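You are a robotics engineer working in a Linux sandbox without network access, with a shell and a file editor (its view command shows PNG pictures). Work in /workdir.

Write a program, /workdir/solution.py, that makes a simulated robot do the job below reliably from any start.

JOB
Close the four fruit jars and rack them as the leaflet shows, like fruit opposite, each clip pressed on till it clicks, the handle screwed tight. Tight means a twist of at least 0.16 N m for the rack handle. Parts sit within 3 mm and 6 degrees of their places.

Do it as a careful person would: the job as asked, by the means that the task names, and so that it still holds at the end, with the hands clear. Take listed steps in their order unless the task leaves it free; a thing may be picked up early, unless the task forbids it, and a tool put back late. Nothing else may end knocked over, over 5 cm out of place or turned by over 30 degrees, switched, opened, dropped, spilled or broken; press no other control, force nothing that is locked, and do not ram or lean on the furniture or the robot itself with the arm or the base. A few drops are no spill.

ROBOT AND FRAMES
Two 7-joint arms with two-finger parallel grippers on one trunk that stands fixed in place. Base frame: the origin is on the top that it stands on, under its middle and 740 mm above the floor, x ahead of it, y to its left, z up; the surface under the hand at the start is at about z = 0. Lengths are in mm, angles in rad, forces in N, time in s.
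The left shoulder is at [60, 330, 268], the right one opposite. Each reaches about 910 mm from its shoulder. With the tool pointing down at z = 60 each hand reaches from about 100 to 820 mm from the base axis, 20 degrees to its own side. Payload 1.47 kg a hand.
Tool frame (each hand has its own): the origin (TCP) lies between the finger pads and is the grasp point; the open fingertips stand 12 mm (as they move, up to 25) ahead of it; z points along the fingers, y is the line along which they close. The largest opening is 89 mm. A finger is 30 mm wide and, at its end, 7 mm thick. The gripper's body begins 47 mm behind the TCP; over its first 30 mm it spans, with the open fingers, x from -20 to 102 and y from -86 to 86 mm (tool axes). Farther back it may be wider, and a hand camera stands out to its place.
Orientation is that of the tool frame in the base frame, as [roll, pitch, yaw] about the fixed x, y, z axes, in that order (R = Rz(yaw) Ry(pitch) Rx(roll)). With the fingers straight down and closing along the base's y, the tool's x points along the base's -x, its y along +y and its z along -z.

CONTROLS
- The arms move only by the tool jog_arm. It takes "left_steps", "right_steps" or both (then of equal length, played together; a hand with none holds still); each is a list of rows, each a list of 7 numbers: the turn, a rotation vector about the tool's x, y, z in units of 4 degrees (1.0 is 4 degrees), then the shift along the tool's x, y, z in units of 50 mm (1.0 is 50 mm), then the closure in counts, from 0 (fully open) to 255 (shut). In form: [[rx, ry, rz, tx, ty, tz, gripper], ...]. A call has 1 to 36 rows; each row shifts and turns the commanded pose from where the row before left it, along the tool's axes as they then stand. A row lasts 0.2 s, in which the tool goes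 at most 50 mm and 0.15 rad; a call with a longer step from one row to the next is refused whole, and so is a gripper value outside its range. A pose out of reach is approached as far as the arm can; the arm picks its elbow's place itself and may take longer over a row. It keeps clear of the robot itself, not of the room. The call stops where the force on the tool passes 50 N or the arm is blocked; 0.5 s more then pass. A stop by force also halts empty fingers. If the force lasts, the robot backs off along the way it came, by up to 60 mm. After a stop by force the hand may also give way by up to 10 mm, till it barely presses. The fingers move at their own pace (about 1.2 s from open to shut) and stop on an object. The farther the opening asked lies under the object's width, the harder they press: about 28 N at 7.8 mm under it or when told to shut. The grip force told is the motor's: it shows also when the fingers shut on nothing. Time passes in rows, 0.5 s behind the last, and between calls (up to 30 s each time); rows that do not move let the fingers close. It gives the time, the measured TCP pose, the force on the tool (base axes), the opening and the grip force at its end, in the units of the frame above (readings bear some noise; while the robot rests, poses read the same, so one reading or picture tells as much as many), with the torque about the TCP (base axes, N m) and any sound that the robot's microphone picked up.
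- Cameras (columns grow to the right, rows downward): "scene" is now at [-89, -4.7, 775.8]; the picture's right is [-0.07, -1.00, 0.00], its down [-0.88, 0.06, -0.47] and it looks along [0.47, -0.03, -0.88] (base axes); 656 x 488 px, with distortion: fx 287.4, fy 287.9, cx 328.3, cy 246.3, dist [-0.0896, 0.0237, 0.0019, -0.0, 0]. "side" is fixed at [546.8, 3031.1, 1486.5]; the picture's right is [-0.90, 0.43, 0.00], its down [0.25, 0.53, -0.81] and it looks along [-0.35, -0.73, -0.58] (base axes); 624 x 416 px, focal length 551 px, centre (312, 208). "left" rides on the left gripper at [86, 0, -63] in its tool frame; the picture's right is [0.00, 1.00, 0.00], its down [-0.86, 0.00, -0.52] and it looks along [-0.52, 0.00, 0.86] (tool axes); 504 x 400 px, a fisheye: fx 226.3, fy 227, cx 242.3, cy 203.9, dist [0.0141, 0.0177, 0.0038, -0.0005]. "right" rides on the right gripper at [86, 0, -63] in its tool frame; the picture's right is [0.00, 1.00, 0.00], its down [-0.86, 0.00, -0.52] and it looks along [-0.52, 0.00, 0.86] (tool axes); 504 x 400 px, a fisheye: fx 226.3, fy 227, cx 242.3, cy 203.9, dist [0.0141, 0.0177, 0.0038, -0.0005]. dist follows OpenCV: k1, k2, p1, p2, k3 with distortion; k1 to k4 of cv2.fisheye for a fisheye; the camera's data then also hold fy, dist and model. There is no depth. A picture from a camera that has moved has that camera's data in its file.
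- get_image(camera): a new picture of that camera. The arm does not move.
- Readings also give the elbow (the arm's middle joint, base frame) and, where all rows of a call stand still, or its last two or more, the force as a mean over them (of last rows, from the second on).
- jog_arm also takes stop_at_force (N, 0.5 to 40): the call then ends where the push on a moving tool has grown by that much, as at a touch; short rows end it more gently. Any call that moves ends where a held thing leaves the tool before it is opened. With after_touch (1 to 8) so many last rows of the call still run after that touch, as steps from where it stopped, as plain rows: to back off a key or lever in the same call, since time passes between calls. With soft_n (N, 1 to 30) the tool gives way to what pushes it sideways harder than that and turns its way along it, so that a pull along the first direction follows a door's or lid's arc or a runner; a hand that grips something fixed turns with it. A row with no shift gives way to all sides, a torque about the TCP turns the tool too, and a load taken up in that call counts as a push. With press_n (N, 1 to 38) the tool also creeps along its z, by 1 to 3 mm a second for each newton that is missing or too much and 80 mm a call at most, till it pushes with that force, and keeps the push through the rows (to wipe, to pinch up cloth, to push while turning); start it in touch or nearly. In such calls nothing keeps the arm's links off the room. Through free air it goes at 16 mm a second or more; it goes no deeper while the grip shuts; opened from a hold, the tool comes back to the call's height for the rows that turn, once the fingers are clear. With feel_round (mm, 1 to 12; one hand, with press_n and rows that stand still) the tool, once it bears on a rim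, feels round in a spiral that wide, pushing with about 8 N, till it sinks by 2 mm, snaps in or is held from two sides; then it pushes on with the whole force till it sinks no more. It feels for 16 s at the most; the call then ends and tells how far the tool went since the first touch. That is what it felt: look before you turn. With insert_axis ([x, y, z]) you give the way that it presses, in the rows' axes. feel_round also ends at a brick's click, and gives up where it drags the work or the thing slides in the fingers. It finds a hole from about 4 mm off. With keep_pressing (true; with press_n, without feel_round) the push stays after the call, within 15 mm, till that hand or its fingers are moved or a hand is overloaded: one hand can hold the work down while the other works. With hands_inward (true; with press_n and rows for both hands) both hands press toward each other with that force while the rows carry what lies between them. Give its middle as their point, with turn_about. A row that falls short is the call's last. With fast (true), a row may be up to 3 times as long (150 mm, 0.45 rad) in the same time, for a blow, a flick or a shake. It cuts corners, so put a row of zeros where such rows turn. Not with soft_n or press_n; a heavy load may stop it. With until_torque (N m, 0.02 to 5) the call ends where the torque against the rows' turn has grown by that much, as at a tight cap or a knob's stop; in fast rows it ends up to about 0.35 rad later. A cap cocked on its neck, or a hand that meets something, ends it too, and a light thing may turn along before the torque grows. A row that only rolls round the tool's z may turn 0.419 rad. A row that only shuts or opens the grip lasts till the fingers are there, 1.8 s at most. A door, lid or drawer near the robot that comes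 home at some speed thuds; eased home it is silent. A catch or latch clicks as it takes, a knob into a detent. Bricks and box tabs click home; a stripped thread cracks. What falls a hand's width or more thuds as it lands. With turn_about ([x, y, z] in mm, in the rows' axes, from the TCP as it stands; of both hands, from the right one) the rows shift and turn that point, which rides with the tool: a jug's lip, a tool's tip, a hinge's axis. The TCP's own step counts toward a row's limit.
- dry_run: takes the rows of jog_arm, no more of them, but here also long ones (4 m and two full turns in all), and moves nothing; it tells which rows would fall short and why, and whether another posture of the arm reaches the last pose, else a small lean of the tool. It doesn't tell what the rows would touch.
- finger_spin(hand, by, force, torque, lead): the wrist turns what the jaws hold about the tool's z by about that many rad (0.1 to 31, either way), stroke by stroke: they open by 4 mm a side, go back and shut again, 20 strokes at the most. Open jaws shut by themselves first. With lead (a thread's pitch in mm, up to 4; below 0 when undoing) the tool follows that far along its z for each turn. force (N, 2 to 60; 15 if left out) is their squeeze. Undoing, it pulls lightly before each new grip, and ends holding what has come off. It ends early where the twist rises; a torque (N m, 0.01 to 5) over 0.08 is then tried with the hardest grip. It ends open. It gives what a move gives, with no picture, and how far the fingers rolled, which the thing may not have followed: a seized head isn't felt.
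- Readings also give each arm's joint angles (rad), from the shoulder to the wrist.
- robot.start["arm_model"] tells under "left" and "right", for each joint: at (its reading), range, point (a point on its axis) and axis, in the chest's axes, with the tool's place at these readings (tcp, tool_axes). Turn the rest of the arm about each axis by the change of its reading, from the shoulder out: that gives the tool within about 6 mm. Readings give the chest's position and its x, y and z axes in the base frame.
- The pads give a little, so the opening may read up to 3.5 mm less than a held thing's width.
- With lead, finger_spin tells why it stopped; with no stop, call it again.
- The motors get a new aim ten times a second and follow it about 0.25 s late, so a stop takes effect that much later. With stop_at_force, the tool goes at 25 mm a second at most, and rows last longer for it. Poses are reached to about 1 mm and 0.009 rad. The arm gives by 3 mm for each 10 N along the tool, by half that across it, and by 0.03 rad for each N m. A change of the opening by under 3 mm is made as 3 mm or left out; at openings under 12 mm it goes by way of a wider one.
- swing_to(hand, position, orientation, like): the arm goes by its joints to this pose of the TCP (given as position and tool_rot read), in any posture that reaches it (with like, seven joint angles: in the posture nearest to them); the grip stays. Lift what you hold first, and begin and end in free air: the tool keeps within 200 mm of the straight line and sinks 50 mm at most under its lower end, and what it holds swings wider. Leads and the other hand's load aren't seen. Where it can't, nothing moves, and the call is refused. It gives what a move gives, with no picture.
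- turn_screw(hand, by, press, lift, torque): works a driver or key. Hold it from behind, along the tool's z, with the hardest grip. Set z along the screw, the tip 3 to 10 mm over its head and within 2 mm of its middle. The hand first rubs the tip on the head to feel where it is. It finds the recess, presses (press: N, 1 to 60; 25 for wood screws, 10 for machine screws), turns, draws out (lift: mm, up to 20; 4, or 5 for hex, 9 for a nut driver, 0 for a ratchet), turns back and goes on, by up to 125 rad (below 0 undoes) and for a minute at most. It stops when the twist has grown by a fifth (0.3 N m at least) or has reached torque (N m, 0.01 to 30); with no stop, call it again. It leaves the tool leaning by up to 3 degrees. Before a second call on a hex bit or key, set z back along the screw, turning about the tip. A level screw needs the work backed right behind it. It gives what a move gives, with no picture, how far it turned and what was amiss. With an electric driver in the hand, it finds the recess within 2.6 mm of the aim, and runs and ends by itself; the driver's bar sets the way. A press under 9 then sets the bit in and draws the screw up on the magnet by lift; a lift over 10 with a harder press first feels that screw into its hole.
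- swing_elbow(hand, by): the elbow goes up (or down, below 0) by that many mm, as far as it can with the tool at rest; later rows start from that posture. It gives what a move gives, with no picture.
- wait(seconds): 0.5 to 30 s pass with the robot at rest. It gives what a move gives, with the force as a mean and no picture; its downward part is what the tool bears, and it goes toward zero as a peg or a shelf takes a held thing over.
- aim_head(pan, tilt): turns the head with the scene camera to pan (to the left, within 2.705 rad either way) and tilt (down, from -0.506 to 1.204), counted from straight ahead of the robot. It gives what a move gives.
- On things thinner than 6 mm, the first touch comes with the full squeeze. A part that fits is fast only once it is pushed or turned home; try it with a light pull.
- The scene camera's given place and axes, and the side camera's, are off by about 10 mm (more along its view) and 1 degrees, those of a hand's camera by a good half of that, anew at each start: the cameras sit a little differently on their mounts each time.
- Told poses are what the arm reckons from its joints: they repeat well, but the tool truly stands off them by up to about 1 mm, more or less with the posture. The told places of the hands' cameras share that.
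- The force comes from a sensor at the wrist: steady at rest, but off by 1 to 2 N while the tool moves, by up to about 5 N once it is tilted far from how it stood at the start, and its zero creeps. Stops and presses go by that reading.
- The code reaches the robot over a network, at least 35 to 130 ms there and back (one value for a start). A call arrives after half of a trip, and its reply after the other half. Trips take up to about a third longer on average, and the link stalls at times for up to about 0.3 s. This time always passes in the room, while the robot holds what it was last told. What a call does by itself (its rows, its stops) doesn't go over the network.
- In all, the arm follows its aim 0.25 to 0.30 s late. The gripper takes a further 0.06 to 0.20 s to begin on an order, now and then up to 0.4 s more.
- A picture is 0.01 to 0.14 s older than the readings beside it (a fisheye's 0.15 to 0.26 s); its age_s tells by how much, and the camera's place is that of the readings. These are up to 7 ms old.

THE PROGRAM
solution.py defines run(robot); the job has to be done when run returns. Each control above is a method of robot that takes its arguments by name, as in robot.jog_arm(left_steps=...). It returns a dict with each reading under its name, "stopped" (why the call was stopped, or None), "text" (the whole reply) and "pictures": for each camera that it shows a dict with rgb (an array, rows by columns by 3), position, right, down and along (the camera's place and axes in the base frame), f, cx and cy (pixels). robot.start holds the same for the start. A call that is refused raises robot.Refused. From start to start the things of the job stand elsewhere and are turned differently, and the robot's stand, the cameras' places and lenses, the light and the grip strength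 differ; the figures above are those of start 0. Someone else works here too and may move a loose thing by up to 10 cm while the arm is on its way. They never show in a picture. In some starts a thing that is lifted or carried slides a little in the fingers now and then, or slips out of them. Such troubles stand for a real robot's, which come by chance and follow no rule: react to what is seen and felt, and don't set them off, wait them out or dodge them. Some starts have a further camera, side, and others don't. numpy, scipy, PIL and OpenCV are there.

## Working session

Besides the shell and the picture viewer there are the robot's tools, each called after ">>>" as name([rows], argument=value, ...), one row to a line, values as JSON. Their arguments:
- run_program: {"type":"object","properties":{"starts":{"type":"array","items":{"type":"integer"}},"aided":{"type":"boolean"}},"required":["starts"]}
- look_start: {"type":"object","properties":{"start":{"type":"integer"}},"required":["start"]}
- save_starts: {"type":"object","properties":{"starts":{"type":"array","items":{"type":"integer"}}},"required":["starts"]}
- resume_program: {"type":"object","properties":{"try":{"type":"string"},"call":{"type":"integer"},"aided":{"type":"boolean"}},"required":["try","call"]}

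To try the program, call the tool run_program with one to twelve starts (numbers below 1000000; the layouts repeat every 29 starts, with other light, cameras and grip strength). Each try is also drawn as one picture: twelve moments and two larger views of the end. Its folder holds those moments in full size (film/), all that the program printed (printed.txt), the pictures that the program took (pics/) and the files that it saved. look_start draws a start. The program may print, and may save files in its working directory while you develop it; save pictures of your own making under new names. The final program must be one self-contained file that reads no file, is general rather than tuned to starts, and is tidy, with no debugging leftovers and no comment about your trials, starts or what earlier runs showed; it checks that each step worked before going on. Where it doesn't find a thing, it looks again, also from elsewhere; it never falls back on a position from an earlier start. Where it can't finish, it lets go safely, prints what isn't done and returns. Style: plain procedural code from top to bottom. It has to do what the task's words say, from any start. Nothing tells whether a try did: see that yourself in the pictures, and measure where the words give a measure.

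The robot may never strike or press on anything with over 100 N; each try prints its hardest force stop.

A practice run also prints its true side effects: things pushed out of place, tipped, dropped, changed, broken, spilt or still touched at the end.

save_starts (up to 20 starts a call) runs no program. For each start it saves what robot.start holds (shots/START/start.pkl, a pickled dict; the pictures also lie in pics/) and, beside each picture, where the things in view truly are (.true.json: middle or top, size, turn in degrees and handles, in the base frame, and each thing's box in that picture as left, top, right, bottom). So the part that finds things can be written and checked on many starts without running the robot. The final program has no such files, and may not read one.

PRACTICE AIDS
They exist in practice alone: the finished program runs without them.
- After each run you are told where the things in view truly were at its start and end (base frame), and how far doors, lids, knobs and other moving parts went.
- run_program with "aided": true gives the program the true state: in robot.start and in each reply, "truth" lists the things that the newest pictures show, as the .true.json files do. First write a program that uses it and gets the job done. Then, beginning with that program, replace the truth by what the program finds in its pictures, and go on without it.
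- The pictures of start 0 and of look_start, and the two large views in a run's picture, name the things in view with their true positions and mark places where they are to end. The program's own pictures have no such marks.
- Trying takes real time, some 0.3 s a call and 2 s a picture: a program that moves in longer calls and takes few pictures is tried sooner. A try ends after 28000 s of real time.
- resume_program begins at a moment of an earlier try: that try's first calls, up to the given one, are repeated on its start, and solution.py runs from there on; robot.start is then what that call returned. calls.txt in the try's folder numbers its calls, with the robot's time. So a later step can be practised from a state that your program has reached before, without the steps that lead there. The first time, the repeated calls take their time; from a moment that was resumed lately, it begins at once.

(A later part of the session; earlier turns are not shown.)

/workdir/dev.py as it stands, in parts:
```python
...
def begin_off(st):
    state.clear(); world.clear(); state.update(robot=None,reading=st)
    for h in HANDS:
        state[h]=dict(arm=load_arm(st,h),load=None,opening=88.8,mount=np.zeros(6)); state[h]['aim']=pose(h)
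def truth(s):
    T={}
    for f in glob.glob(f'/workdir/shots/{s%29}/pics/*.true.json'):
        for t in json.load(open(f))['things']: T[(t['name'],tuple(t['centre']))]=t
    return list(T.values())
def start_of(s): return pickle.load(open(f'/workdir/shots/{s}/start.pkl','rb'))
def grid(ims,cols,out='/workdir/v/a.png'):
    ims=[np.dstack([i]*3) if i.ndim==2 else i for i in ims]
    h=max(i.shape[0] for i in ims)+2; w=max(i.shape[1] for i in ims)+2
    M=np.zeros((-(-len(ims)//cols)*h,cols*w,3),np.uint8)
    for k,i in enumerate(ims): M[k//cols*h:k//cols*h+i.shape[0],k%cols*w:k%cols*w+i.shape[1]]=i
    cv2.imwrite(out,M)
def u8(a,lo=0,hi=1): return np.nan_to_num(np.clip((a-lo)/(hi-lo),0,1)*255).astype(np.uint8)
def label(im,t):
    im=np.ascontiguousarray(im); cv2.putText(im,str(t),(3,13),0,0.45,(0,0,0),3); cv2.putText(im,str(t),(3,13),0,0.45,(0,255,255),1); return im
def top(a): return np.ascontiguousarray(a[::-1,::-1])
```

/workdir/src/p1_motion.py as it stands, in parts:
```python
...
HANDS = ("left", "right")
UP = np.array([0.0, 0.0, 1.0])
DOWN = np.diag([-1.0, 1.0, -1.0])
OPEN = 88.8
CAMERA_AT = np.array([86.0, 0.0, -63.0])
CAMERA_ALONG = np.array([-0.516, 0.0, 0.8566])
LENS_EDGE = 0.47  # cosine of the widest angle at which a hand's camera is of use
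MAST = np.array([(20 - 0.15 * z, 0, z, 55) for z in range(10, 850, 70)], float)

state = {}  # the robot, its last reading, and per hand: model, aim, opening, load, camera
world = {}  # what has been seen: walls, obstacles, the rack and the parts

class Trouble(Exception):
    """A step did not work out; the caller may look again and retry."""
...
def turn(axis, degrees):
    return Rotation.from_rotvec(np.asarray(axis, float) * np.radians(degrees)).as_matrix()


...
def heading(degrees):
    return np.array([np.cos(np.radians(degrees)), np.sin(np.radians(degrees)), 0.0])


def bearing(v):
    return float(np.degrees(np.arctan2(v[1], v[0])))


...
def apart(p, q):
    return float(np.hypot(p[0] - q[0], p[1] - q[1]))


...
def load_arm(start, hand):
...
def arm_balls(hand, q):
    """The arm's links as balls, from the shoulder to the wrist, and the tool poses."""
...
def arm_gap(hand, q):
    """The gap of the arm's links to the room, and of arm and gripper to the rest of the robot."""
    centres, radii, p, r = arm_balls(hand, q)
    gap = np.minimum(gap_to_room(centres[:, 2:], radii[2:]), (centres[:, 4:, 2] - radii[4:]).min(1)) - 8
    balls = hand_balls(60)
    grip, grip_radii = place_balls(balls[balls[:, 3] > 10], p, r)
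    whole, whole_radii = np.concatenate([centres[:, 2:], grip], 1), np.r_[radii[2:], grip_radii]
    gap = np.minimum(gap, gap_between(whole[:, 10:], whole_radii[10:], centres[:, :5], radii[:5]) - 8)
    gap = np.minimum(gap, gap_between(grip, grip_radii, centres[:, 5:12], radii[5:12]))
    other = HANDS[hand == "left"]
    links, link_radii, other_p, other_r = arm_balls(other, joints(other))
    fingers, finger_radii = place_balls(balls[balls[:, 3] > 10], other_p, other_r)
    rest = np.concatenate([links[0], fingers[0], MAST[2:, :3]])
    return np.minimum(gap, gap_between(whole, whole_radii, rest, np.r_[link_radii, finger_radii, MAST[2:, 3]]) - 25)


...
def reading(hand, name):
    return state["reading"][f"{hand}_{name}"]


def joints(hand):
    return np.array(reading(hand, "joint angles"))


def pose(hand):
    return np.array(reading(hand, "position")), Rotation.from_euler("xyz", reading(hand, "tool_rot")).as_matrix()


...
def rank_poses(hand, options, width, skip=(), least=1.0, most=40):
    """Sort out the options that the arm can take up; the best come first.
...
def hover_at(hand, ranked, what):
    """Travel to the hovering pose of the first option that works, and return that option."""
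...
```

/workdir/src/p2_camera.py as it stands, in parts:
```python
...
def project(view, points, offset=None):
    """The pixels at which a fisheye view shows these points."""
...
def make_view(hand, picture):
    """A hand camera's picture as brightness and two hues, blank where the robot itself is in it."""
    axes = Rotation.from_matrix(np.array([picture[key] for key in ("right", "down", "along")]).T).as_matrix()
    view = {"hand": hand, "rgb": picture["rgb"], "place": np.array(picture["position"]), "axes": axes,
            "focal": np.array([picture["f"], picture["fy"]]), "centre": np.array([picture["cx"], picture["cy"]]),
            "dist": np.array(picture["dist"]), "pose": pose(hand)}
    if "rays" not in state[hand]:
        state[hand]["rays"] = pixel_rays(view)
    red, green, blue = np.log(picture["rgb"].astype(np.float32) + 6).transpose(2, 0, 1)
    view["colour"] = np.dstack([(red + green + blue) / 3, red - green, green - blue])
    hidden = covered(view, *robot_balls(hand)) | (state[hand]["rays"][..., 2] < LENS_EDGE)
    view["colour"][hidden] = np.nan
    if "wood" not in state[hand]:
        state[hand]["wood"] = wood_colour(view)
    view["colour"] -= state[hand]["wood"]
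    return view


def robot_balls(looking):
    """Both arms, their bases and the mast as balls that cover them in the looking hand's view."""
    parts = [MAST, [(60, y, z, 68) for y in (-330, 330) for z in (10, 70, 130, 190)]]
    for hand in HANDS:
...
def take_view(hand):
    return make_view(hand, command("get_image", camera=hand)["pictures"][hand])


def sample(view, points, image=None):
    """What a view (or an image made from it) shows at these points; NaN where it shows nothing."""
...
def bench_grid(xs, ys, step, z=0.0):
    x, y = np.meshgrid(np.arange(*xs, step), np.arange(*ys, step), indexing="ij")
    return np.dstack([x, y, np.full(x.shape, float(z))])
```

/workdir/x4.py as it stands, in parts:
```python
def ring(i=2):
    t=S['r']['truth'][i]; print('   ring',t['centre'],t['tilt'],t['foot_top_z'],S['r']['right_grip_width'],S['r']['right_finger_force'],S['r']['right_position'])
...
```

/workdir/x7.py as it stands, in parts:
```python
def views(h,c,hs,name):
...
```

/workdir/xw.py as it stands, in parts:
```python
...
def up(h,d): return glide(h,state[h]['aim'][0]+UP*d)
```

View /workdir/v/a.png

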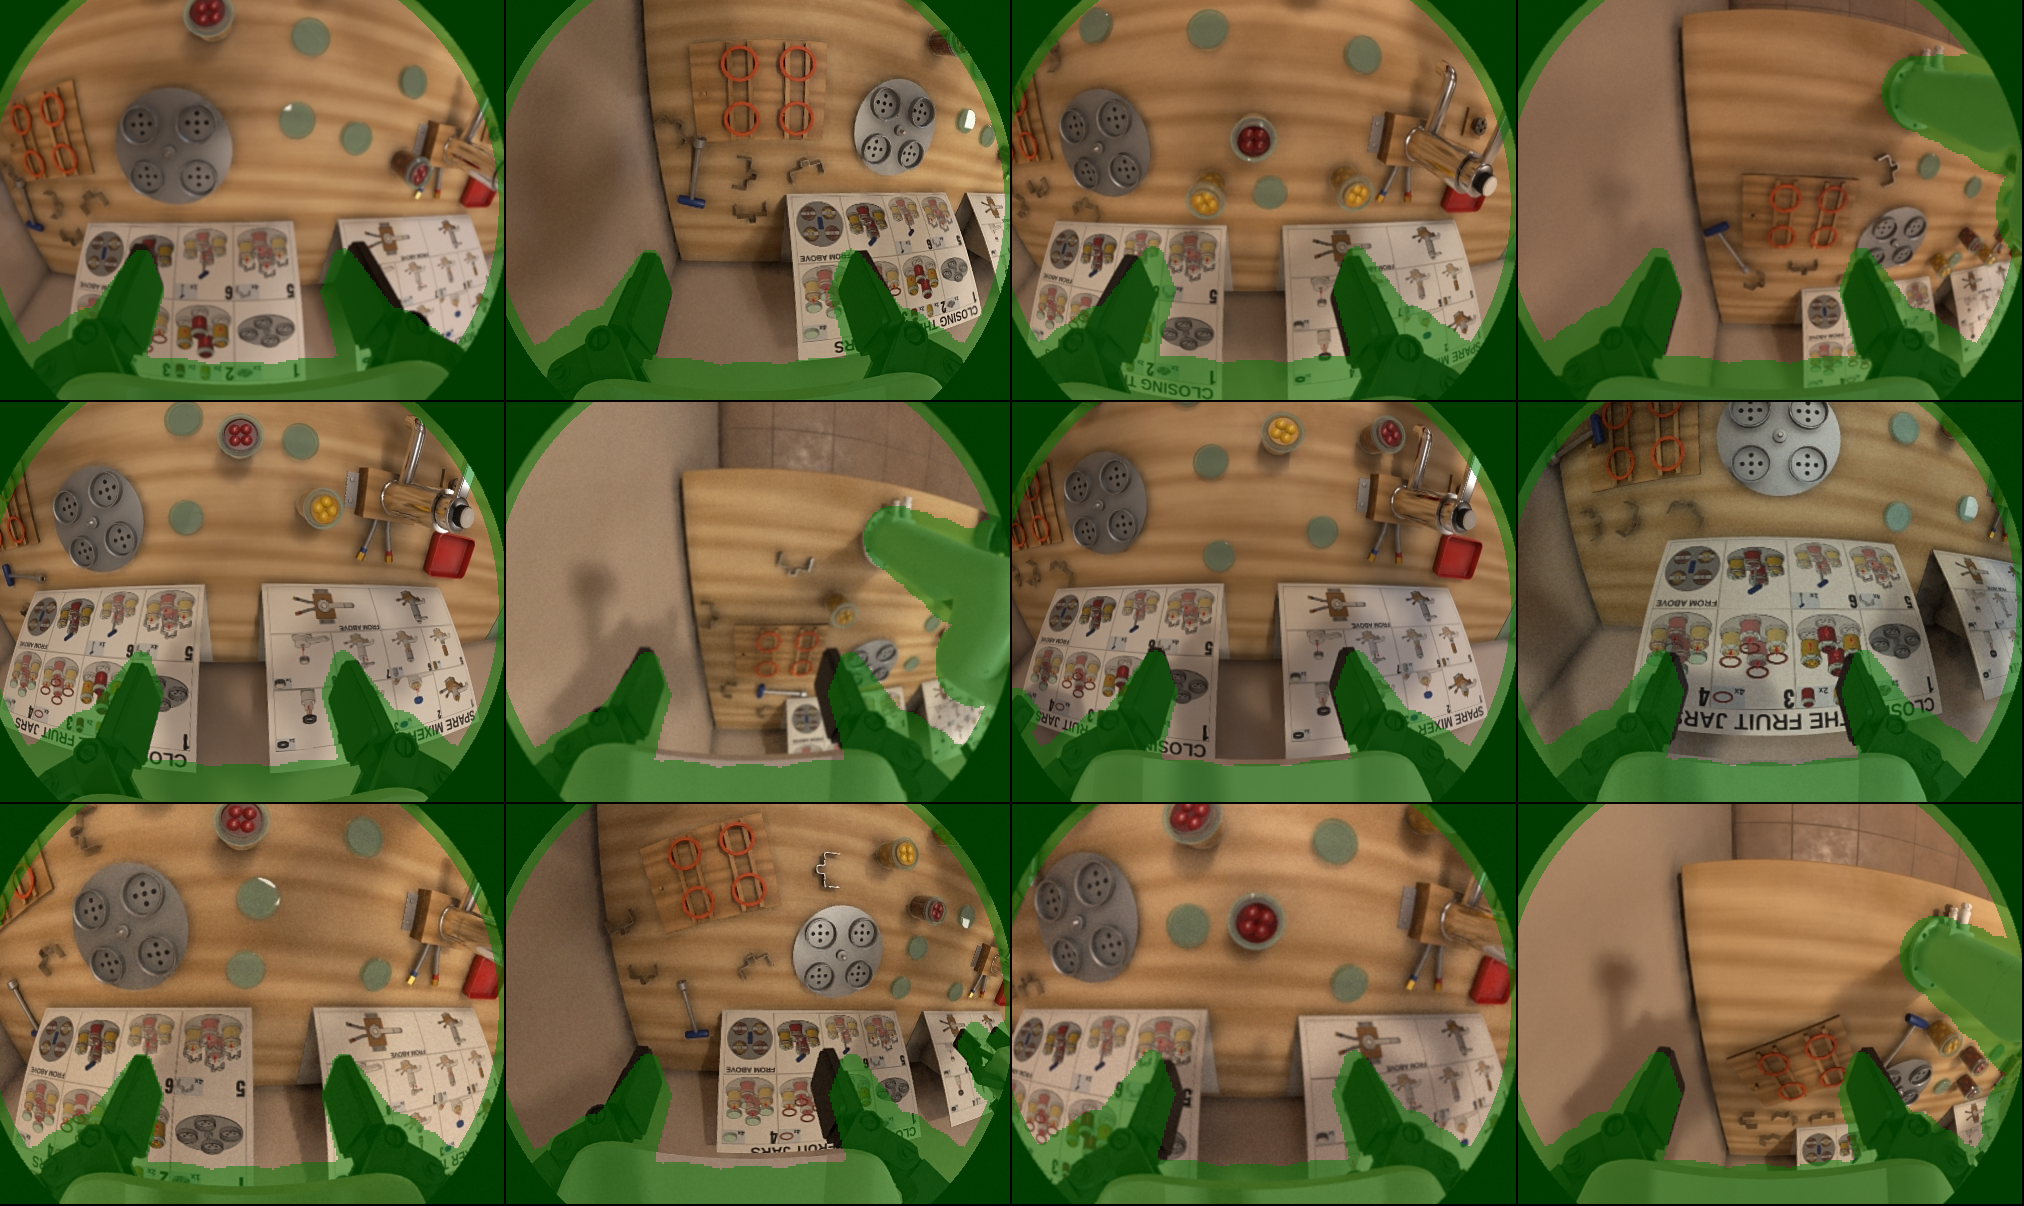

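```bash
cd /workdir && cat > t2.py <<'E'
exec(open('dev.py').read())
ims=[]
for s in range(29):
    st=start_of(s); begin_off(st); print(s,np.round(st['left_position']),np.round(st['right_position']),np.round(joints('right'),1),np.round(st['right_elbow']))
    if s in(0,5,12,14,20,23):
        G=bench_grid((-150,850),(-900,700),4)
        for h in HANDS:
            v=make_view(h,st['pictures'][h]); c=sample(v,G)
            ims.append(label(top(np.dstack([u8(c[...,2],-.5,.3),u8(c[...,0],-1.2,.6),u8(c[...,1],-.4,.4)])),s))
grid(ims,4)
E
python t2.py
```

```text
0 [390.  36. 278.] [ 428. -360.  328.] [-1.  -0.5  0.7  2.1  0.3  1.5  2.7] [  30. -213.  540.]
1 [459.  60. 267.] [ 400. -233.  326.] [ 0.3 -0.4 -0.1  2.2 -0.   1.4 -2.8] [  -8. -357.  556.]
2 [390. -35. 276.] [ 153. -609.  311.] [-1.1 -0.6 -0.1  2.4 -0.1  1.4  1.9] [  -1. -211.  534.]
3 [390. -33. 290.] [ 153. -609.  240.] [-1.3 -0.6  0.   2.6  0.   1.2  1.9] [  20. -206.  536.]
4 [386. -68. 312.] [ 433. -330.  311.] [ 1.2 -0.6 -0.9  2.1 -0.5  1.5 -2.7] [  37. -483.  523.]
5 [462. -16. 306.] [  66. -624.  341.] [-1.4 -0.6 -0.1  2.3 -0.   1.5  1.6] [  39. -201.  536.]
6 [378. 102. 315.] [ 472. -261.  249.] [ 0.7 -0.2 -0.5  2.2 -0.1  1.2 -2.9] [  63. -357.  564.]
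7 [382.  88. 316.] [ 358. -159.  334.] [ 0.5 -0.5 -0.   2.2 -0.   1.4 -2.6] [ -11. -372.  554.]
8 [366. 138. 318.] [ 414. -208.  316.] [ 0.5 -0.4 -0.1  2.1 -0.1  1.4 -2.8] [  16. -363.  561.]
9 [388. -50. 290.] [ 550. -330.  216.] [ 1.8 -0.7 -1.5  1.9 -0.8  1.3 -2.6] [ 162. -506.  485.]
10 [390. -33. 329.] [  66. -623.  287.] [-1.5 -0.6 -0.   2.4 -0.   1.3  1.6] [  52. -197.  534.]
11 [459.  60. 341.] [ 365. -285.  346.] [ 0.6 -0.6 -0.3  2.2 -0.2  1.5 -2.8] [ -36. -417.  536.]
12 [463. -26. 314.] [ 549. -331.  313.] [-1.2  0.9  1.8  1.7 -0.8  1.7 -2.5] [ 181. -517.  465.]
13 [462.  27. 262.] [ 435. -333.  328.] [-1.1 -0.6  0.8  2.1  0.4  1.5  2.7] [  32. -199.  534.]
14 [389.  43. 290.] [ 406. -376.  281.] [-1.  -0.6  0.7  2.3  0.4  1.3  2.7] [  16. -203.  534.]
15 [462.  12. 333.] [ 549. -330.  215.] [-1.3  0.7  1.6  1.9 -0.7  1.3 -2.6] [ 158. -496.  495.]
16 [385.  73. 300.] [ 403. -228.  262.] [ 0.9 -0.5 -0.5  2.3 -0.2  1.2 -2.6] [  24. -420.  549.]
17 [444. 131. 250.] [ 355. -165.  331.] [ 0.4 -0.5  0.1  2.2  0.   1.4 -2.7] [ -21. -363.  552.]
18 [380.  96. 305.] [ 395. -241.  339.] [ 0.8 -0.5 -0.4  2.1 -0.2  1.5 -2.7] [   8. -418.  548.]
19 [459. -57. 219.] [ 441. -476.  299.] [-1.3 -0.4  0.8  2.1  0.3  1.3  2.5] [  77. -254.  555.]
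20 [458. -64. 218.] [ 342. -505.  257.] [-1.  -0.5  0.4  2.4  0.2  1.2  2.4] [  17. -231.  545.]
21 [388. -60. 341.] [ 153. -609.  273.] [-1.2 -0.6 -0.1  2.5 -0.   1.3  1.9] [   3. -209.  534.]
22 [450. 106. 247.] [ 386. -256.  343.] [ 0.8 -0.5 -0.4  2.2 -0.2  1.5 -2.7] [  -5. -421.  544.]
23 [460. -41. 218.] [  66. -624.  243.] [-1.5 -0.6 -0.   2.6 -0.   1.2  1.6] [  52. -200.  536.]
24 [462. -20. 303.] [ 153. -609.  264.] [-1.3 -0.6  0.1  2.5  0.   1.3  1.9] [  29. -201.  534.]
25 [460. -56. 219.] [ 153. -609.  310.] [-1.2 -0.6 -0.1  2.4 -0.   1.4  1.9] [   4. -209.  534.]
26 [379.  99. 304.] [ 469. -255.  240.] [ 0.7 -0.2 -0.5  2.2 -0.1  1.1 -2.9] [  63. -357.  564.]
27 [461.  36. 260.] [ 484. -408.  254.] [-1.3 -0.3  1.1  2.1  0.3  1.2  2.7] [  90. -257.  555.]
28 [382.  88. 304.] [ 415. -204.  245.] [ 0.5 -0.3 -0.2  2.3 -0.1  1.1 -2.7] [  26. -362.  562.]
```

View /workdir/v/a.png

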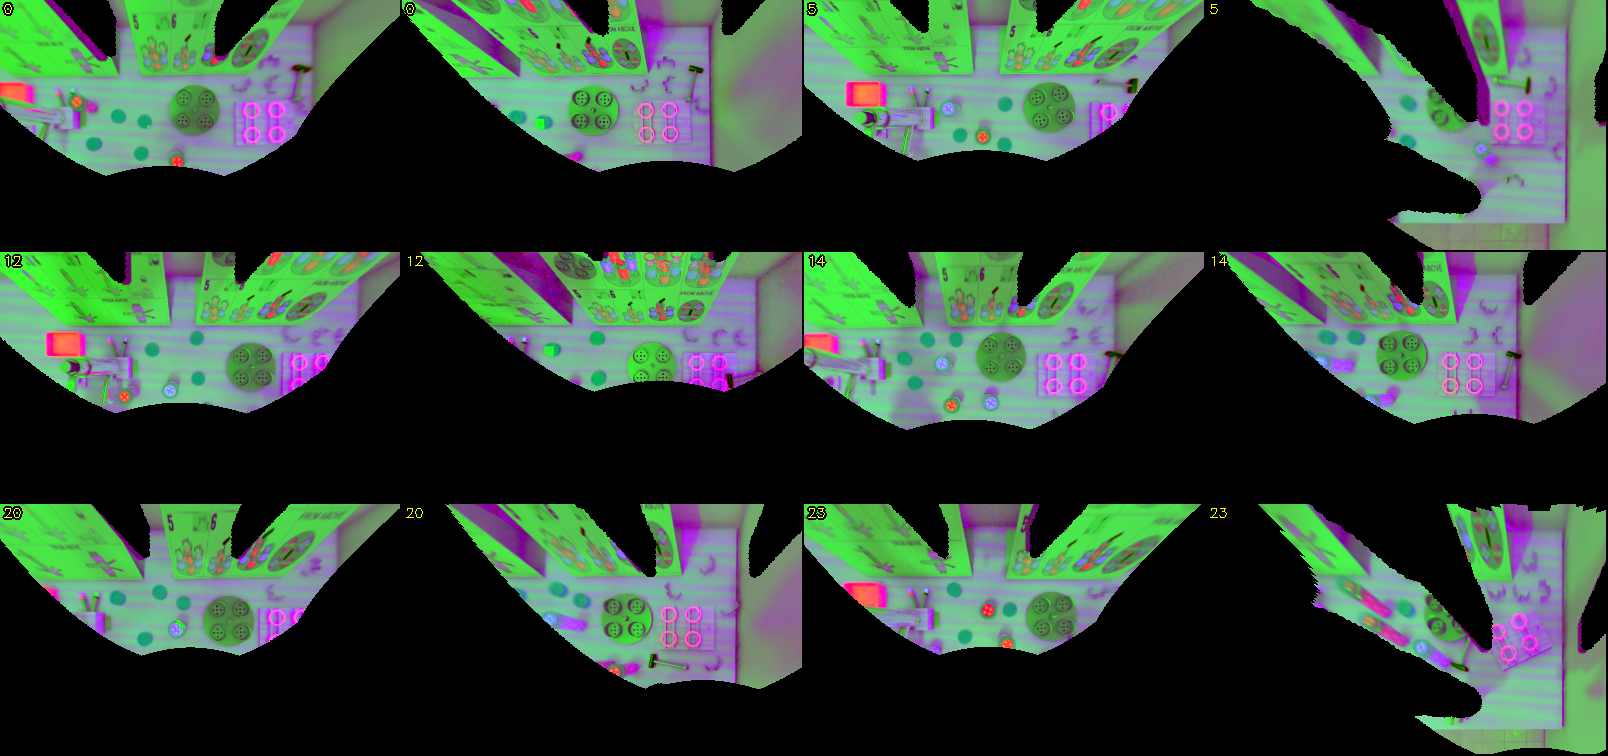

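```bash
cd /workdir && python - <<'E'
s=open('src/p2_camera.py').read()
s=s.replace('''    view["colour"] -= state[hand]["wood"]
''','''    view["colour"] -= state[hand]["wood"]
    fringe = cv2.dilate(hidden.astype(np.uint8), np.ones((25, 25))) > 0
    black = cv2.morphologyEx((view["colour"][..., 0] < -1.0).astype(np.uint8), cv2.MORPH_OPEN, np.ones((3, 3)))
    black &= (np.abs(cv2.blur(red - blue, (5, 5))) < 0.3) & fringe
    if not state[hand]["mount"].any():
        view["colour"][cv2.dilate(black, np.ones((5, 5))) > 0] = np.nan
''')
s+='''

def ramp(values, zero, one):
    return np.clip((values - zero) / (one - zero), 0, 1)


def mean_seen(values, axis=-1, least=0.4):
    """The mean of what is not NaN; it fades where less than that share was seen."""
    seen = np.isfinite(values)
    return np.where(seen, values, 0).sum(axis) / np.maximum(seen.sum(axis), least * values.shape[axis])


def best_fit(score, start, reach, step, rounds=3):
    """The parameters near start that score highest, and their score: a wide grid, then finer ones."""
    best, reach, step = np.array(start, float), np.array(reach, float), np.array(step, float)
    for _ in range(rounds + 1):
        ranges = [np.arange(-(a // b), a // b + 1) * b for a, b in zip(reach, step)]
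        tries = best + np.stack(np.meshgrid(*ranges, indexing="ij"), -1).reshape(-1, len(best))
        scores = np.concatenate([score(part) for part in np.array_split(tries, len(tries) // 1500 + 1)])
        best = tries[scores.argmax()]
        reach, step = np.where(reach > 0, step * 0.81, 0), step * 0.4
    return best, float(scores.max())


def laid_out(points, poses):
    """A thing's points (x, y, z) for each of the poses (x, y, yaw in degrees)."""
    cos, sin = (f(np.radians(poses[:, 2:3])) for f in (np.cos, np.sin))
    x = poses[:, :1] + cos * points[:, 0] - sin * points[:, 1]
    y = poses[:, 1:2] + sin * points[:, 0] + cos * points[:, 1]
    return np.stack([x, y, np.broadcast_to(points[:, 2], x.shape)], -1)


def circle(radius, z, count=48):
    angles = np.arange(count) * 2 * np.pi / count
    return np.c_[radius * np.cos(angles), radius * np.sin(angles), np.full(count, float(z))]
'''
open('src/p2_camera.py','w').write(s)
E
cat > src/p3_room.py <<'E'


# ---------------------------------------------------------------- the room

def find_edge(views, outward, offsets, stretch):
    """The straight line where the wood ends, going outward: its normal, its offset and its clearness."""
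    offsets, found = np.arange(*offsets, 3.0), []
    for angle in np.arange(-6, 6.1, 1.0):
        normal = heading(outward + angle)
        points = offsets[:, None, None] * normal + np.arange(*stretch, 8.0)[:, None] * np.cross(UP, normal)
        steps = []
        for view in views:
            colour = sample(view, points)
            wood = colour[..., 2] + 0.2 * np.minimum(colour[..., 0], 0.1)
            steps.append(np.clip(wood[:-4] - wood[4:], -0.1, 0.2) * (colour[:-4, :, 2] > -0.15))
        steps = np.concatenate(steps, 1)
        score = ndimage.gaussian_filter1d(np.nansum(steps, 1) / (np.isfinite(steps).sum(1) + 25), 1)
        found.append((normal, offsets[score.argmax() + 2], score.max()))
    return max(found, key=lambda edge: edge[2])


def find_leaflets(views, normal, foot):
    """The stretches along the line of their feet that the leaflets take up."""
    along = np.arange(-900, 1000, 5.0)
    points = (foot + np.arange(6, 16, 3))[:, None, None] * normal + along[:, None] * np.cross(UP, normal)
    paper = np.concatenate([sample(view, points)[..., 2] for view in views])
    paper = np.where(np.isfinite(paper).any(0), mean_seen(np.where(np.isnan(paper), np.nan, paper < -0.17), 0, 1e-3), 1)
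    labels, count = ndimage.label(ndimage.binary_closing(paper > 0.5, np.ones(8)))
    spans = [along[labels == k + 1] for k in range(count)]
    return [(span[0] - 3, span[-1] + 3) for span in spans if len(span) > 16]


def map_room(views):
    """Put the walls and the leaflets, which lean back on their stands, into the world."""
    side, edge, clear = find_edge(views, -90, (400, 950), (0, 700))
    if clear < 0.04:
        side, edge = heading(-90), 60 - min(pose("right")[0][1], -400)
    ahead, foot, clear = find_edge(views, 0, (420, 680), (-edge + 200, 500))
    world["solids"] = [np.array([[*-side, -edge - WALL_GAP]]), np.array([[*-ahead, -foot - STAND_DEPTH]])]
    world["bench"] = {"side": side, "edge": edge, "ahead": ahead, "foot": foot, "leaflets": []}
    left = np.cross(UP, ahead)
    face = UP * np.sin(LEAFLET_LEAN) - ahead * np.cos(LEAFLET_LEAN)
    for low, high in find_leaflets(views, ahead, foot) if clear > 0.04 else []:
        if high > -edge + 30:
            world["bench"]["leaflets"].append((low, high))
            world["solids"].append(np.array([[*face, face @ ahead * (foot - 2)], [*left, high], [*-left, -low],
                                             [*UP, LEAFLET_TOP]]))


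def on_bench(points, margin=0.0):
    """Whether these points lie over the open part of the bench, by that margin."""
    bench = world["bench"]
    depth, along = points @ bench["ahead"], points @ np.cross(UP, bench["ahead"])
    inside = (points @ bench["side"] < bench["edge"] - margin) & (depth < bench["foot"] + STAND_DEPTH - margin)
    inside &= points[..., 0] > -60 + margin
    for low, high in bench["leaflets"]:
        inside &= (depth < bench["foot"] - margin) | (along < low - margin) | (along > high + margin)
    return inside


def mosaic(views, image_of, grid):
    """The mean of a feature over the views, at the points of a grid."""
    return mean_seen(np.array([sample(view, grid, image_of(view)) for view in views]), 0, 1e-3)


def peaks(score, grid, least, spacing):
    """The grid points at which the score peaks, with their scores, highest first."""
    size = int(spacing / (grid[1, 0, 0] - grid[0, 0, 0])) * 2 + 1
    found = np.argwhere((score == ndimage.maximum_filter(score, size)) & (score > least))
    return sorted(((grid[i, j], float(score[i, j])) for i, j in found), key=lambda peak: -peak[1])


def disc_mean(image, step, inner, outer):
    """For each cell of an image, the mean over a ring with these radii about it."""
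    reach = np.arange(-(outer // step), outer // step + 1) * step
    radius = np.hypot(*np.meshgrid(reach, reach))
    kernel = ((radius >= inner) & (radius <= outer)).astype(np.float32)
    return cv2.filter2D(image.astype(np.float32), -1, kernel / kernel.sum(), borderType=cv2.BORDER_CONSTANT)


# ---------------------------------------------------------------- the rack

def greyness(view):
    red, yellow = view["colour"][..., 1], view["colour"][..., 2]
    return np.minimum(ramp(yellow, -0.05, -0.25), np.minimum(ramp(red, 0.05, -0.05), ramp(red, -0.36, -0.28)))


def hole_darkness(view):
    light = view["colour"][..., 0]
    filled = np.nan_to_num(light, nan=-3)
    around = cv2.morphologyEx(cv2.GaussianBlur(filled, (0, 0), 1), cv2.MORPH_CLOSE, np.ones((15, 15)))
    return 1 - np.exp(np.minimum(light - around, 0))


def spot_rack(views):
    """Where the rack's grey plate roughly is, or None."""
    grid = bench_grid((0, 750), (-850, 650), 5, 6)
    grey = mosaic(views, greyness, grid) * on_bench(grid)
    found = peaks(disc_mean(grey, 5, 0, 95) - disc_mean(grey, 5, 105, 125), grid, 0.3, 100)
    return found[0][0] if found else None


def fit_holes(view, start, reach):
    """The rack's pose (x, y, yaw) in one view, from the holes in its sockets, and how well they fit."""
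    dark = hole_darkness(view)
    rims = np.concatenate([HOLES + shift for shift in circle(6.5, 0, 4) @ turn(UP, 45)])

    def score(poses):
        return (mean_seen(sample(view, laid_out(HOLES, poses), dark))
                - mean_seen(sample(view, laid_out(rims, poses), dark)))

    return best_fit(score, start, reach, (2.5, 2.5, 2.5), 2)


def hole_pixels(view, rack):
    """Which of the rack's holes a view shows clearly, and at which pixels."""
    dark, numbers, pixels = hole_darkness(view), [], []
    patch = bench_grid((-6, 6.1), (-6, 6.1), 0.5)
    patch = patch[np.linalg.norm(patch, axis=-1) <= 6]
    for number, hole in enumerate(laid_out(HOLES, rack[None])[0]):
        for _ in range(3):
            values = sample(view, hole + patch, dark)
            weights = np.clip(values / (values.max() + 1e-6) - 0.35, 0, 0.35)
            if not (values.max() > 0.25 and 0.12 < (weights > 0.15).mean() < 0.55):
                break
            shift = weights @ patch / weights.sum()
            hole = hole + shift
        else:
            if np.linalg.norm(shift) < 0.25:
                numbers.append(number)
                pixels.append(project(view, hole))
    return numbers, np.array(pixels).reshape(-1, 2)


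def fit_mount(views, rack):
    """From several views of the empty rack: how the camera sits, the rack's pose, and the misfit."""
    hand, seen = views[0]["hand"], []
    for view in views:
        rough, score = fit_holes(view, rack, (20, 20, 8))
        if score > 0.1:
            seen.append((view, *hole_pixels(view, rough)))
    seen = [(view, numbers, pixels) for view, numbers, pixels in seen if len(numbers) >= 6]
    if len(seen) < 3:
        raise Trouble("the rack's holes don't show")

    def misfit(x):
        holes = laid_out(HOLES, x[None, 6:])[0]
        errors = [(project(view, holes[numbers], x[:6]) - pixels).ravel() for view, numbers, pixels in seen]
        return np.concatenate(errors + [x[:6] / [20, 20, 20, 0.03, 0.03, 0.03]])

    result = least_squares(misfit, np.r_[state[hand]["mount"], rack], loss="cauchy", f_scale=0.5, x_scale="jac")
    return result.x[:6], result.x[6:], float(np.median(np.abs(result.fun)))
E
python - <<'E'
s=open('/workdir/src/p1_motion.py').read()
s=s.replace("\nstate = {}","""WALL_GAP = 18.0  # the wall stands at least this far off the bench's edge
STAND_DEPTH = 195.0  # from the leaflets' feet to the bench's back edge
LEAFLET_LEAN, LEAFLET_TOP = np.radians(18), 295.0

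SOCKETS = np.array([(44, 44, 8), (-44, 44, 8), (-44, -44, 8), (44, -44, 8)], float)
HOLES = np.array([s + (x, y, 0) for s in SOCKETS for x, y in ((0, 0), (14, 0), (0, 14), (-14, 0), (0, -14))])

state = {}""",1)
open('/workdir/src/p1_motion.py','w').write(s)
E
cat > t3.py <<'E'
exec(open('dev.py').read())
for s in range(29):
    st=start_of(s); begin_off(st); t0=time.time()
    V=[make_view(h,st['pictures'][h]) for h in HANDS]; map_room(V); b=world['bench']
    r=spot_rack(V); T=[t for t in truth(s) if t['name']=='preserving rack'][0]
    v=min(V,key=lambda v:apart(v['place'],r)); f,sc=fit_holes(v,[r[0],r[1],45],(15,15,45))
    print(s,round(bearing(b['side'])),b['edge'],round(bearing(b['ahead'])),b['foot'],[(int(a),int(c)) for a,c in b['leaflets']],r[:2],T['centre'][:2],np.round(f),T['yaw']%90,round(sc,2),len(hole_pixels(v,f)[0]),round(time.time()-t0,1))
E
python t3.py
```

```text
0 -90 535.0 1 546.0 [(-663, -477), (-298, 123), (232, 633), (807, 983)] [405. -75.] [414.0, -76.0] [405. -78.  88.] 87.0 0.57 20 0.3
1 -90 484.0 0 498.0 [(-248, 178), (277, 983)] [360. -35.] [361.0, -37.0] [367. -31.   9.] 8.0 0.61 20 0.3
2 -90 733.0 0 552.0 [(-498, -87), (47, 263), (307, 468), (757, 983)] [ 390. -300.] [389.0, -290.0] [ 388. -302.   90.] 0.0 0.49 20 0.2
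3 -90 748.0 0 555.0 [(-503, -187), (27, 468), (787, 983)] [ 295. -285.] [292.0, -285.0] [ 298. -280.    4.] 4.0 0.46 20 0.3
4 -90 628.0 1 498.0 [(-408, 8), (117, 528), (717, 983)] [ 355. -210.] [354.0, -206.0] [ 355. -206.    5.] 5.0 0.74 20 0.2
5 -90 742.0 0 549.0 [(-513, -87), (17, 458), (757, 983)] [ 420. -280.] [419.0, -271.0] [ 418. -279.   10.] 9.0 0.55 20 0.2
6 -90 481.0 0 498.0 [(-243, 163), (307, 708)] [365. -40.] [371.0, -41.0] [364. -54.  84.] 85.0 0.58 20 0.2
7 -90 487.0 -2 486.0 [(-248, 178), (302, 738)] [185. -40.] [185.0, -46.0] [178. -44.  10.] 10.0 0.67 16 0.2
8 -91 487.0 0 501.0 [(-243, 168), (292, 703)] [300. -45.] [300.0, -46.0] [294. -38.   9.] 10.0 0.56 20 0.2
9 -91 622.0 0 498.0 [(-408, 13), (117, 553), (722, 983)] [ 365. -215.] [365.0, -202.0] [ 366. -208.   81.] 82.0 0.67 10 0.2
10 -90 736.0 0 561.0 [(-493, -77), (57, 448), (847, 983)] [ 400. -275.] [389.0, -290.0] [ 404. -277.    0.] 0.0 0.33 20 0.2
11 -90 541.0 -1 546.0 [(-248, 133), (242, 673)] [ 420. -110.] [418.0, -109.0] [ 420. -112.   88.] 88.0 0.67 20 0.2
12 -91 709.0 0 552.0 [(-503, -82), (22, 443), (762, 983)] [ 390. -305.] [382.0, -304.0] [ 390. -302.   91.] 1.0 0.69 18 0.2
13 -91 472.0 0 498.0 [(-248, 178), (282, 983)] [355. -60.] [355.0, -59.0] [352. -62.   3.] 3.0 0.66 20 0.2
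14 -90 544.0 1 552.0 [(-318, 113), (217, 638), (842, 983)] [430. -85.] [426.0, -86.0] [426. -88.   2.] 2.0 0.6 20 0.2
15 -91 631.0 0 495.0 [(-323, 553), (772, 983)] [ 340. -205.] [341.0, -201.0] [ 345. -206.    3.] 4.0 0.72 10 0.2
16 -89 535.0 0 546.0 [(-303, 123), (232, 568)] [235. -90.] [234.0, -94.0] [229. -92.   9.] 9.0 0.73 11 0.2
17 -90 481.0 0 501.0 [(-253, 163), (282, 693), (787, 983)] [330. -55.] [331.0, -48.0] [329. -48.   3.] 3.0 0.71 20 0.2
18 -90 532.0 0 546.0 [(-303, 118), (232, 643)] [385. -90.] [389.0, -90.0] [384. -88.  90.] 0.0 0.59 20 0.2
19 -90 688.0 0 501.0 [(-458, -37), (72, 983)] [ 350. -240.] [347.0, -234.0] [ 349. -231.    4.] 4.0 0.62 20 0.2
20 -91 631.0 1 549.0 [(-433, -7), (127, 983)] [ 385. -210.] [387.0, -211.0] [ 380. -214.    2.] 2.0 0.57 20 0.2
21 -90 736.0 1 546.0 [(-508, -92), (22, 443), (817, 983)] [ 315. -315.] [313.0, -314.0] [ 312. -318.   88.] 87.0 0.62 20 0.2
22 -90 535.0 0 549.0 [(-313, 113), (222, 668), (802, 983)] [420. -70.] [418.0, -64.0] [416. -63.   6.] 6.0 0.62 20 0.2
23 -90 727.0 -1 552.0 [(-518, -102), (67, 473), (612, 983)] [ 395. -290.] [392.0, -293.0] [ 398. -287.    4.] 4.0 0.49 20 0.2
24 -90 688.0 0 543.0 [(-448, -37), (77, 173), (227, 498), (737, 983)] [ 395. -225.] [395.0, -223.0] [ 390. -224.    2.] 2.0 0.6 20 0.2
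25 -90 733.0 0 546.0 [(-498, -82), (32, 448), (577, 983)] [ 405. -275.] [407.0, -273.0] [ 404. -276.   86.] 87.0 0.58 20 0.2
26 -91 475.0 -1 501.0 [(-238, 183), (287, 728)] [335. -60.] [332.0, -60.0] [336. -60.  -1.] 0.0 0.61 20 0.2
27 -91 532.0 1 552.0 [(-363, 8), (217, 648), (717, 983)] [ 365. -105.] [371.0, -103.0] [ 362. -105.   88.] 88.0 0.6 20 0.2
28 -90 478.0 0 507.0 [(-253, 168), (277, 718), (897, 983)] [375. -40.] [368.0, -31.0] [372. -44.  84.] 85.0 0.43 20 0.2
```

```bash
cd /workdir && cat > src/p5_survey.py <<'E'


# ---------------------------------------------------------------- looking about

def other(hand):
    return HANDS[hand == "left"]


def park(hand):
    """Hold a hand high up on its own side, out of the other's way."""
    if state[hand]["parked"]:
        return
    side = 1 if hand == "left" else -1
    options = [{"p": np.array([x, side * y, 440.0]), "r": turn(UP, yaw) @ DOWN, "back": 0 * UP,
                "cost": (x + 650 - y) / 150}
               for x in (60, 170, 280) for y in (360, 420, 500, 650) for yaw in range(0, 360, 60)
               if np.hypot(x - 60, y - 330) > 200]
    hover_at(hand, rank_poses(hand, options, OPEN, least=40), "its resting place")
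    state[hand]["parked"] = True


def take_turn(hand):
    park(other(hand))
    state[hand]["parked"] = False


def view_options(target, distance, yaws, tilts):
    """Tool poses from which the hand's camera sees the target clear of the fingers."""
    options = []
    for yaw, yaw_cost in yaws:
        for rank, tilt in enumerate(tilts):
            r = turn(UP, yaw) @ DOWN @ turn((0, 1, 0), tilt)
            options.append({"p": target - r @ (distance * SIGHT_LINE + CAMERA_AT), "r": r, "back": 0 * UP,
                            "cost": yaw_cost + 0.7 * rank})
    return options


def about(yaw, spread, cost=0.0):
    return [(yaw + change, cost + abs(change) / 40) for change in range(-spread, spread + 1, 20)]


def look_at(hand, target, distance, yaws, tilts=(10, 0, 20)):
    """A view of the target from about that far, or None where the arm can't get there."""
    options = view_options(np.array(target, float), distance, yaws, tilts)
    try:
        hover_at(hand, rank_poses(hand, options, reading(hand, "grip_width"), least=12), "a viewpoint")
    except Trouble:
        return None
    return take_view(hand)


def overview(hand):
    """Views of a hand's half of the bench from above everything on it."""
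    take_turn(hand)
    far = 130 - world["bench"]["edge"]
    spots = {"left": [(240, 420), (430, 400), (430, 130), (230, 130)],
             "right": [(200, far), (500, far), (430, -130), (230, -130)]}[hand]
    views = [look_at(hand, (x, y, 0), 440, about(180, 60) + about(0, 60, 0.5)) for x, y in spots]
    return [view for view in views if view]


def calibrate(hand, centre):
    """Look at the empty rack from all round, and so learn how the hand's camera sits."""
    take_turn(hand)
    views = []
    for yaw, aside, distance, tilts in ((180, 60, 230, (10, 20)), (110, -70, 260, (0, 10)), (30, 0, 200, (20, 10)),
                                        (-50, 70, 260, (0, 10)), (-120, -50, 220, (20, 10))):
        view = look_at(hand, centre + aside * heading(yaw + 90), distance, about(yaw, 40), tilts + (-20, -35))
        views += [view] if view else []
    if not views:
        raise Trouble("the rack is out of this hand's sight")
    rough, _ = fit_holes(views[0], (*centre[:2], 0), (25, 25, 45))
    for _ in range(2):
        state[hand]["mount"], rough, misfit = fit_mount(views, rough)
    return views, rough, misfit
E
python - <<'E'
s=open('/workdir/src/p1_motion.py').read()
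s=s.replace("CAMERA_ALONG = np.array([-0.516, 0.0, 0.8566])\n","SIGHT_LINE = np.array([-0.342, 0.0, 0.9397])  # from the camera, clear of the fingers\n")
s=s.replace('''    other = HANDS[hand == "left"]
    links, link_radii, other_p, other_r = arm_balls(other, joints(other))''','''    links, link_radii, other_p, other_r = arm_balls(other(hand), joints(other(hand)))''')
open('/workdir/src/p1_motion.py','w').write(s)
E
cat > log.py <<'E'


# ================= dev only
import pickle as _pk, time as _tm
_LOG=[]; _mk=make_view
def make_view(hand,picture):
    v=_mk(hand,picture); v['n']=len(_LOG)
    import inspect
    _LOG.append(dict(hand=hand,picture=picture,reading={k:x for k,x in state['reading'].items() if k not in('pictures','text')},mount=state[hand]['mount'].copy(),
        tag='/'.join(f.function for f in inspect.stack()[2:6][::-1]),truth=state.get('truth')))
    return v
_run=run
def run(robot):
    try: _run(robot)
    finally: _pk.dump(dict(start={k:x for k,x in robot.start.items() if k!='pictures'},log=_LOG,mounts={h:state[h]['mount'] for h in HANDS},world=world),open('log.pkl','wb'))
E
cat > x14.py <<'E'
def obstacle_posts(skip): return np.array(world['posts'],float)
def run(robot):
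    state.update(robot=robot,reading=robot.start)
    for h in HANDS: state[h]=dict(arm=load_arm(robot.start,h),load=None,opening=OPEN,mount=np.zeros(6),aim=pose(h),parked=False)
    V=[make_view(h,robot.start['pictures'][h]) for h in HANDS]; map_room(V); c=spot_rack(V)
    world['posts']=[[60,330,66,190],[60,-330,66,190],[0,0,60,200],[300,0,1000,150]]
    t=time.process_time()
    overview('left')
    world['posts'][3]=[300,0,1000,90]; b=world['bench']; world['posts'].append([b['foot']-165,max(l for l,h in b['leaflets'] if l<320)+230,140,220])
    try: print('left',*[np.round(x,3) for x in calibrate('left',c)[1:]],np.round(state['left']['mount'],3))
    except Trouble as e: print(e)
    overview('right'); print('right',*[np.round(x,3) for x in calibrate('right',c)[1:]],np.round(state['right']['mount'],3))
    for y in np.linspace(-b['edge']+90,-150,3):
        for x in(170,340,540):
            if on_bench(np.array([x,y,0.])): look_at('right',(x,y,0),230,[(a,0) for a in range(0,360,30)])
    print('cpu',time.process_time()-t)
E
(echo 'import time'; cat src/p*.py x14.py log.py) > solution.py
```

```text
(no output)
```

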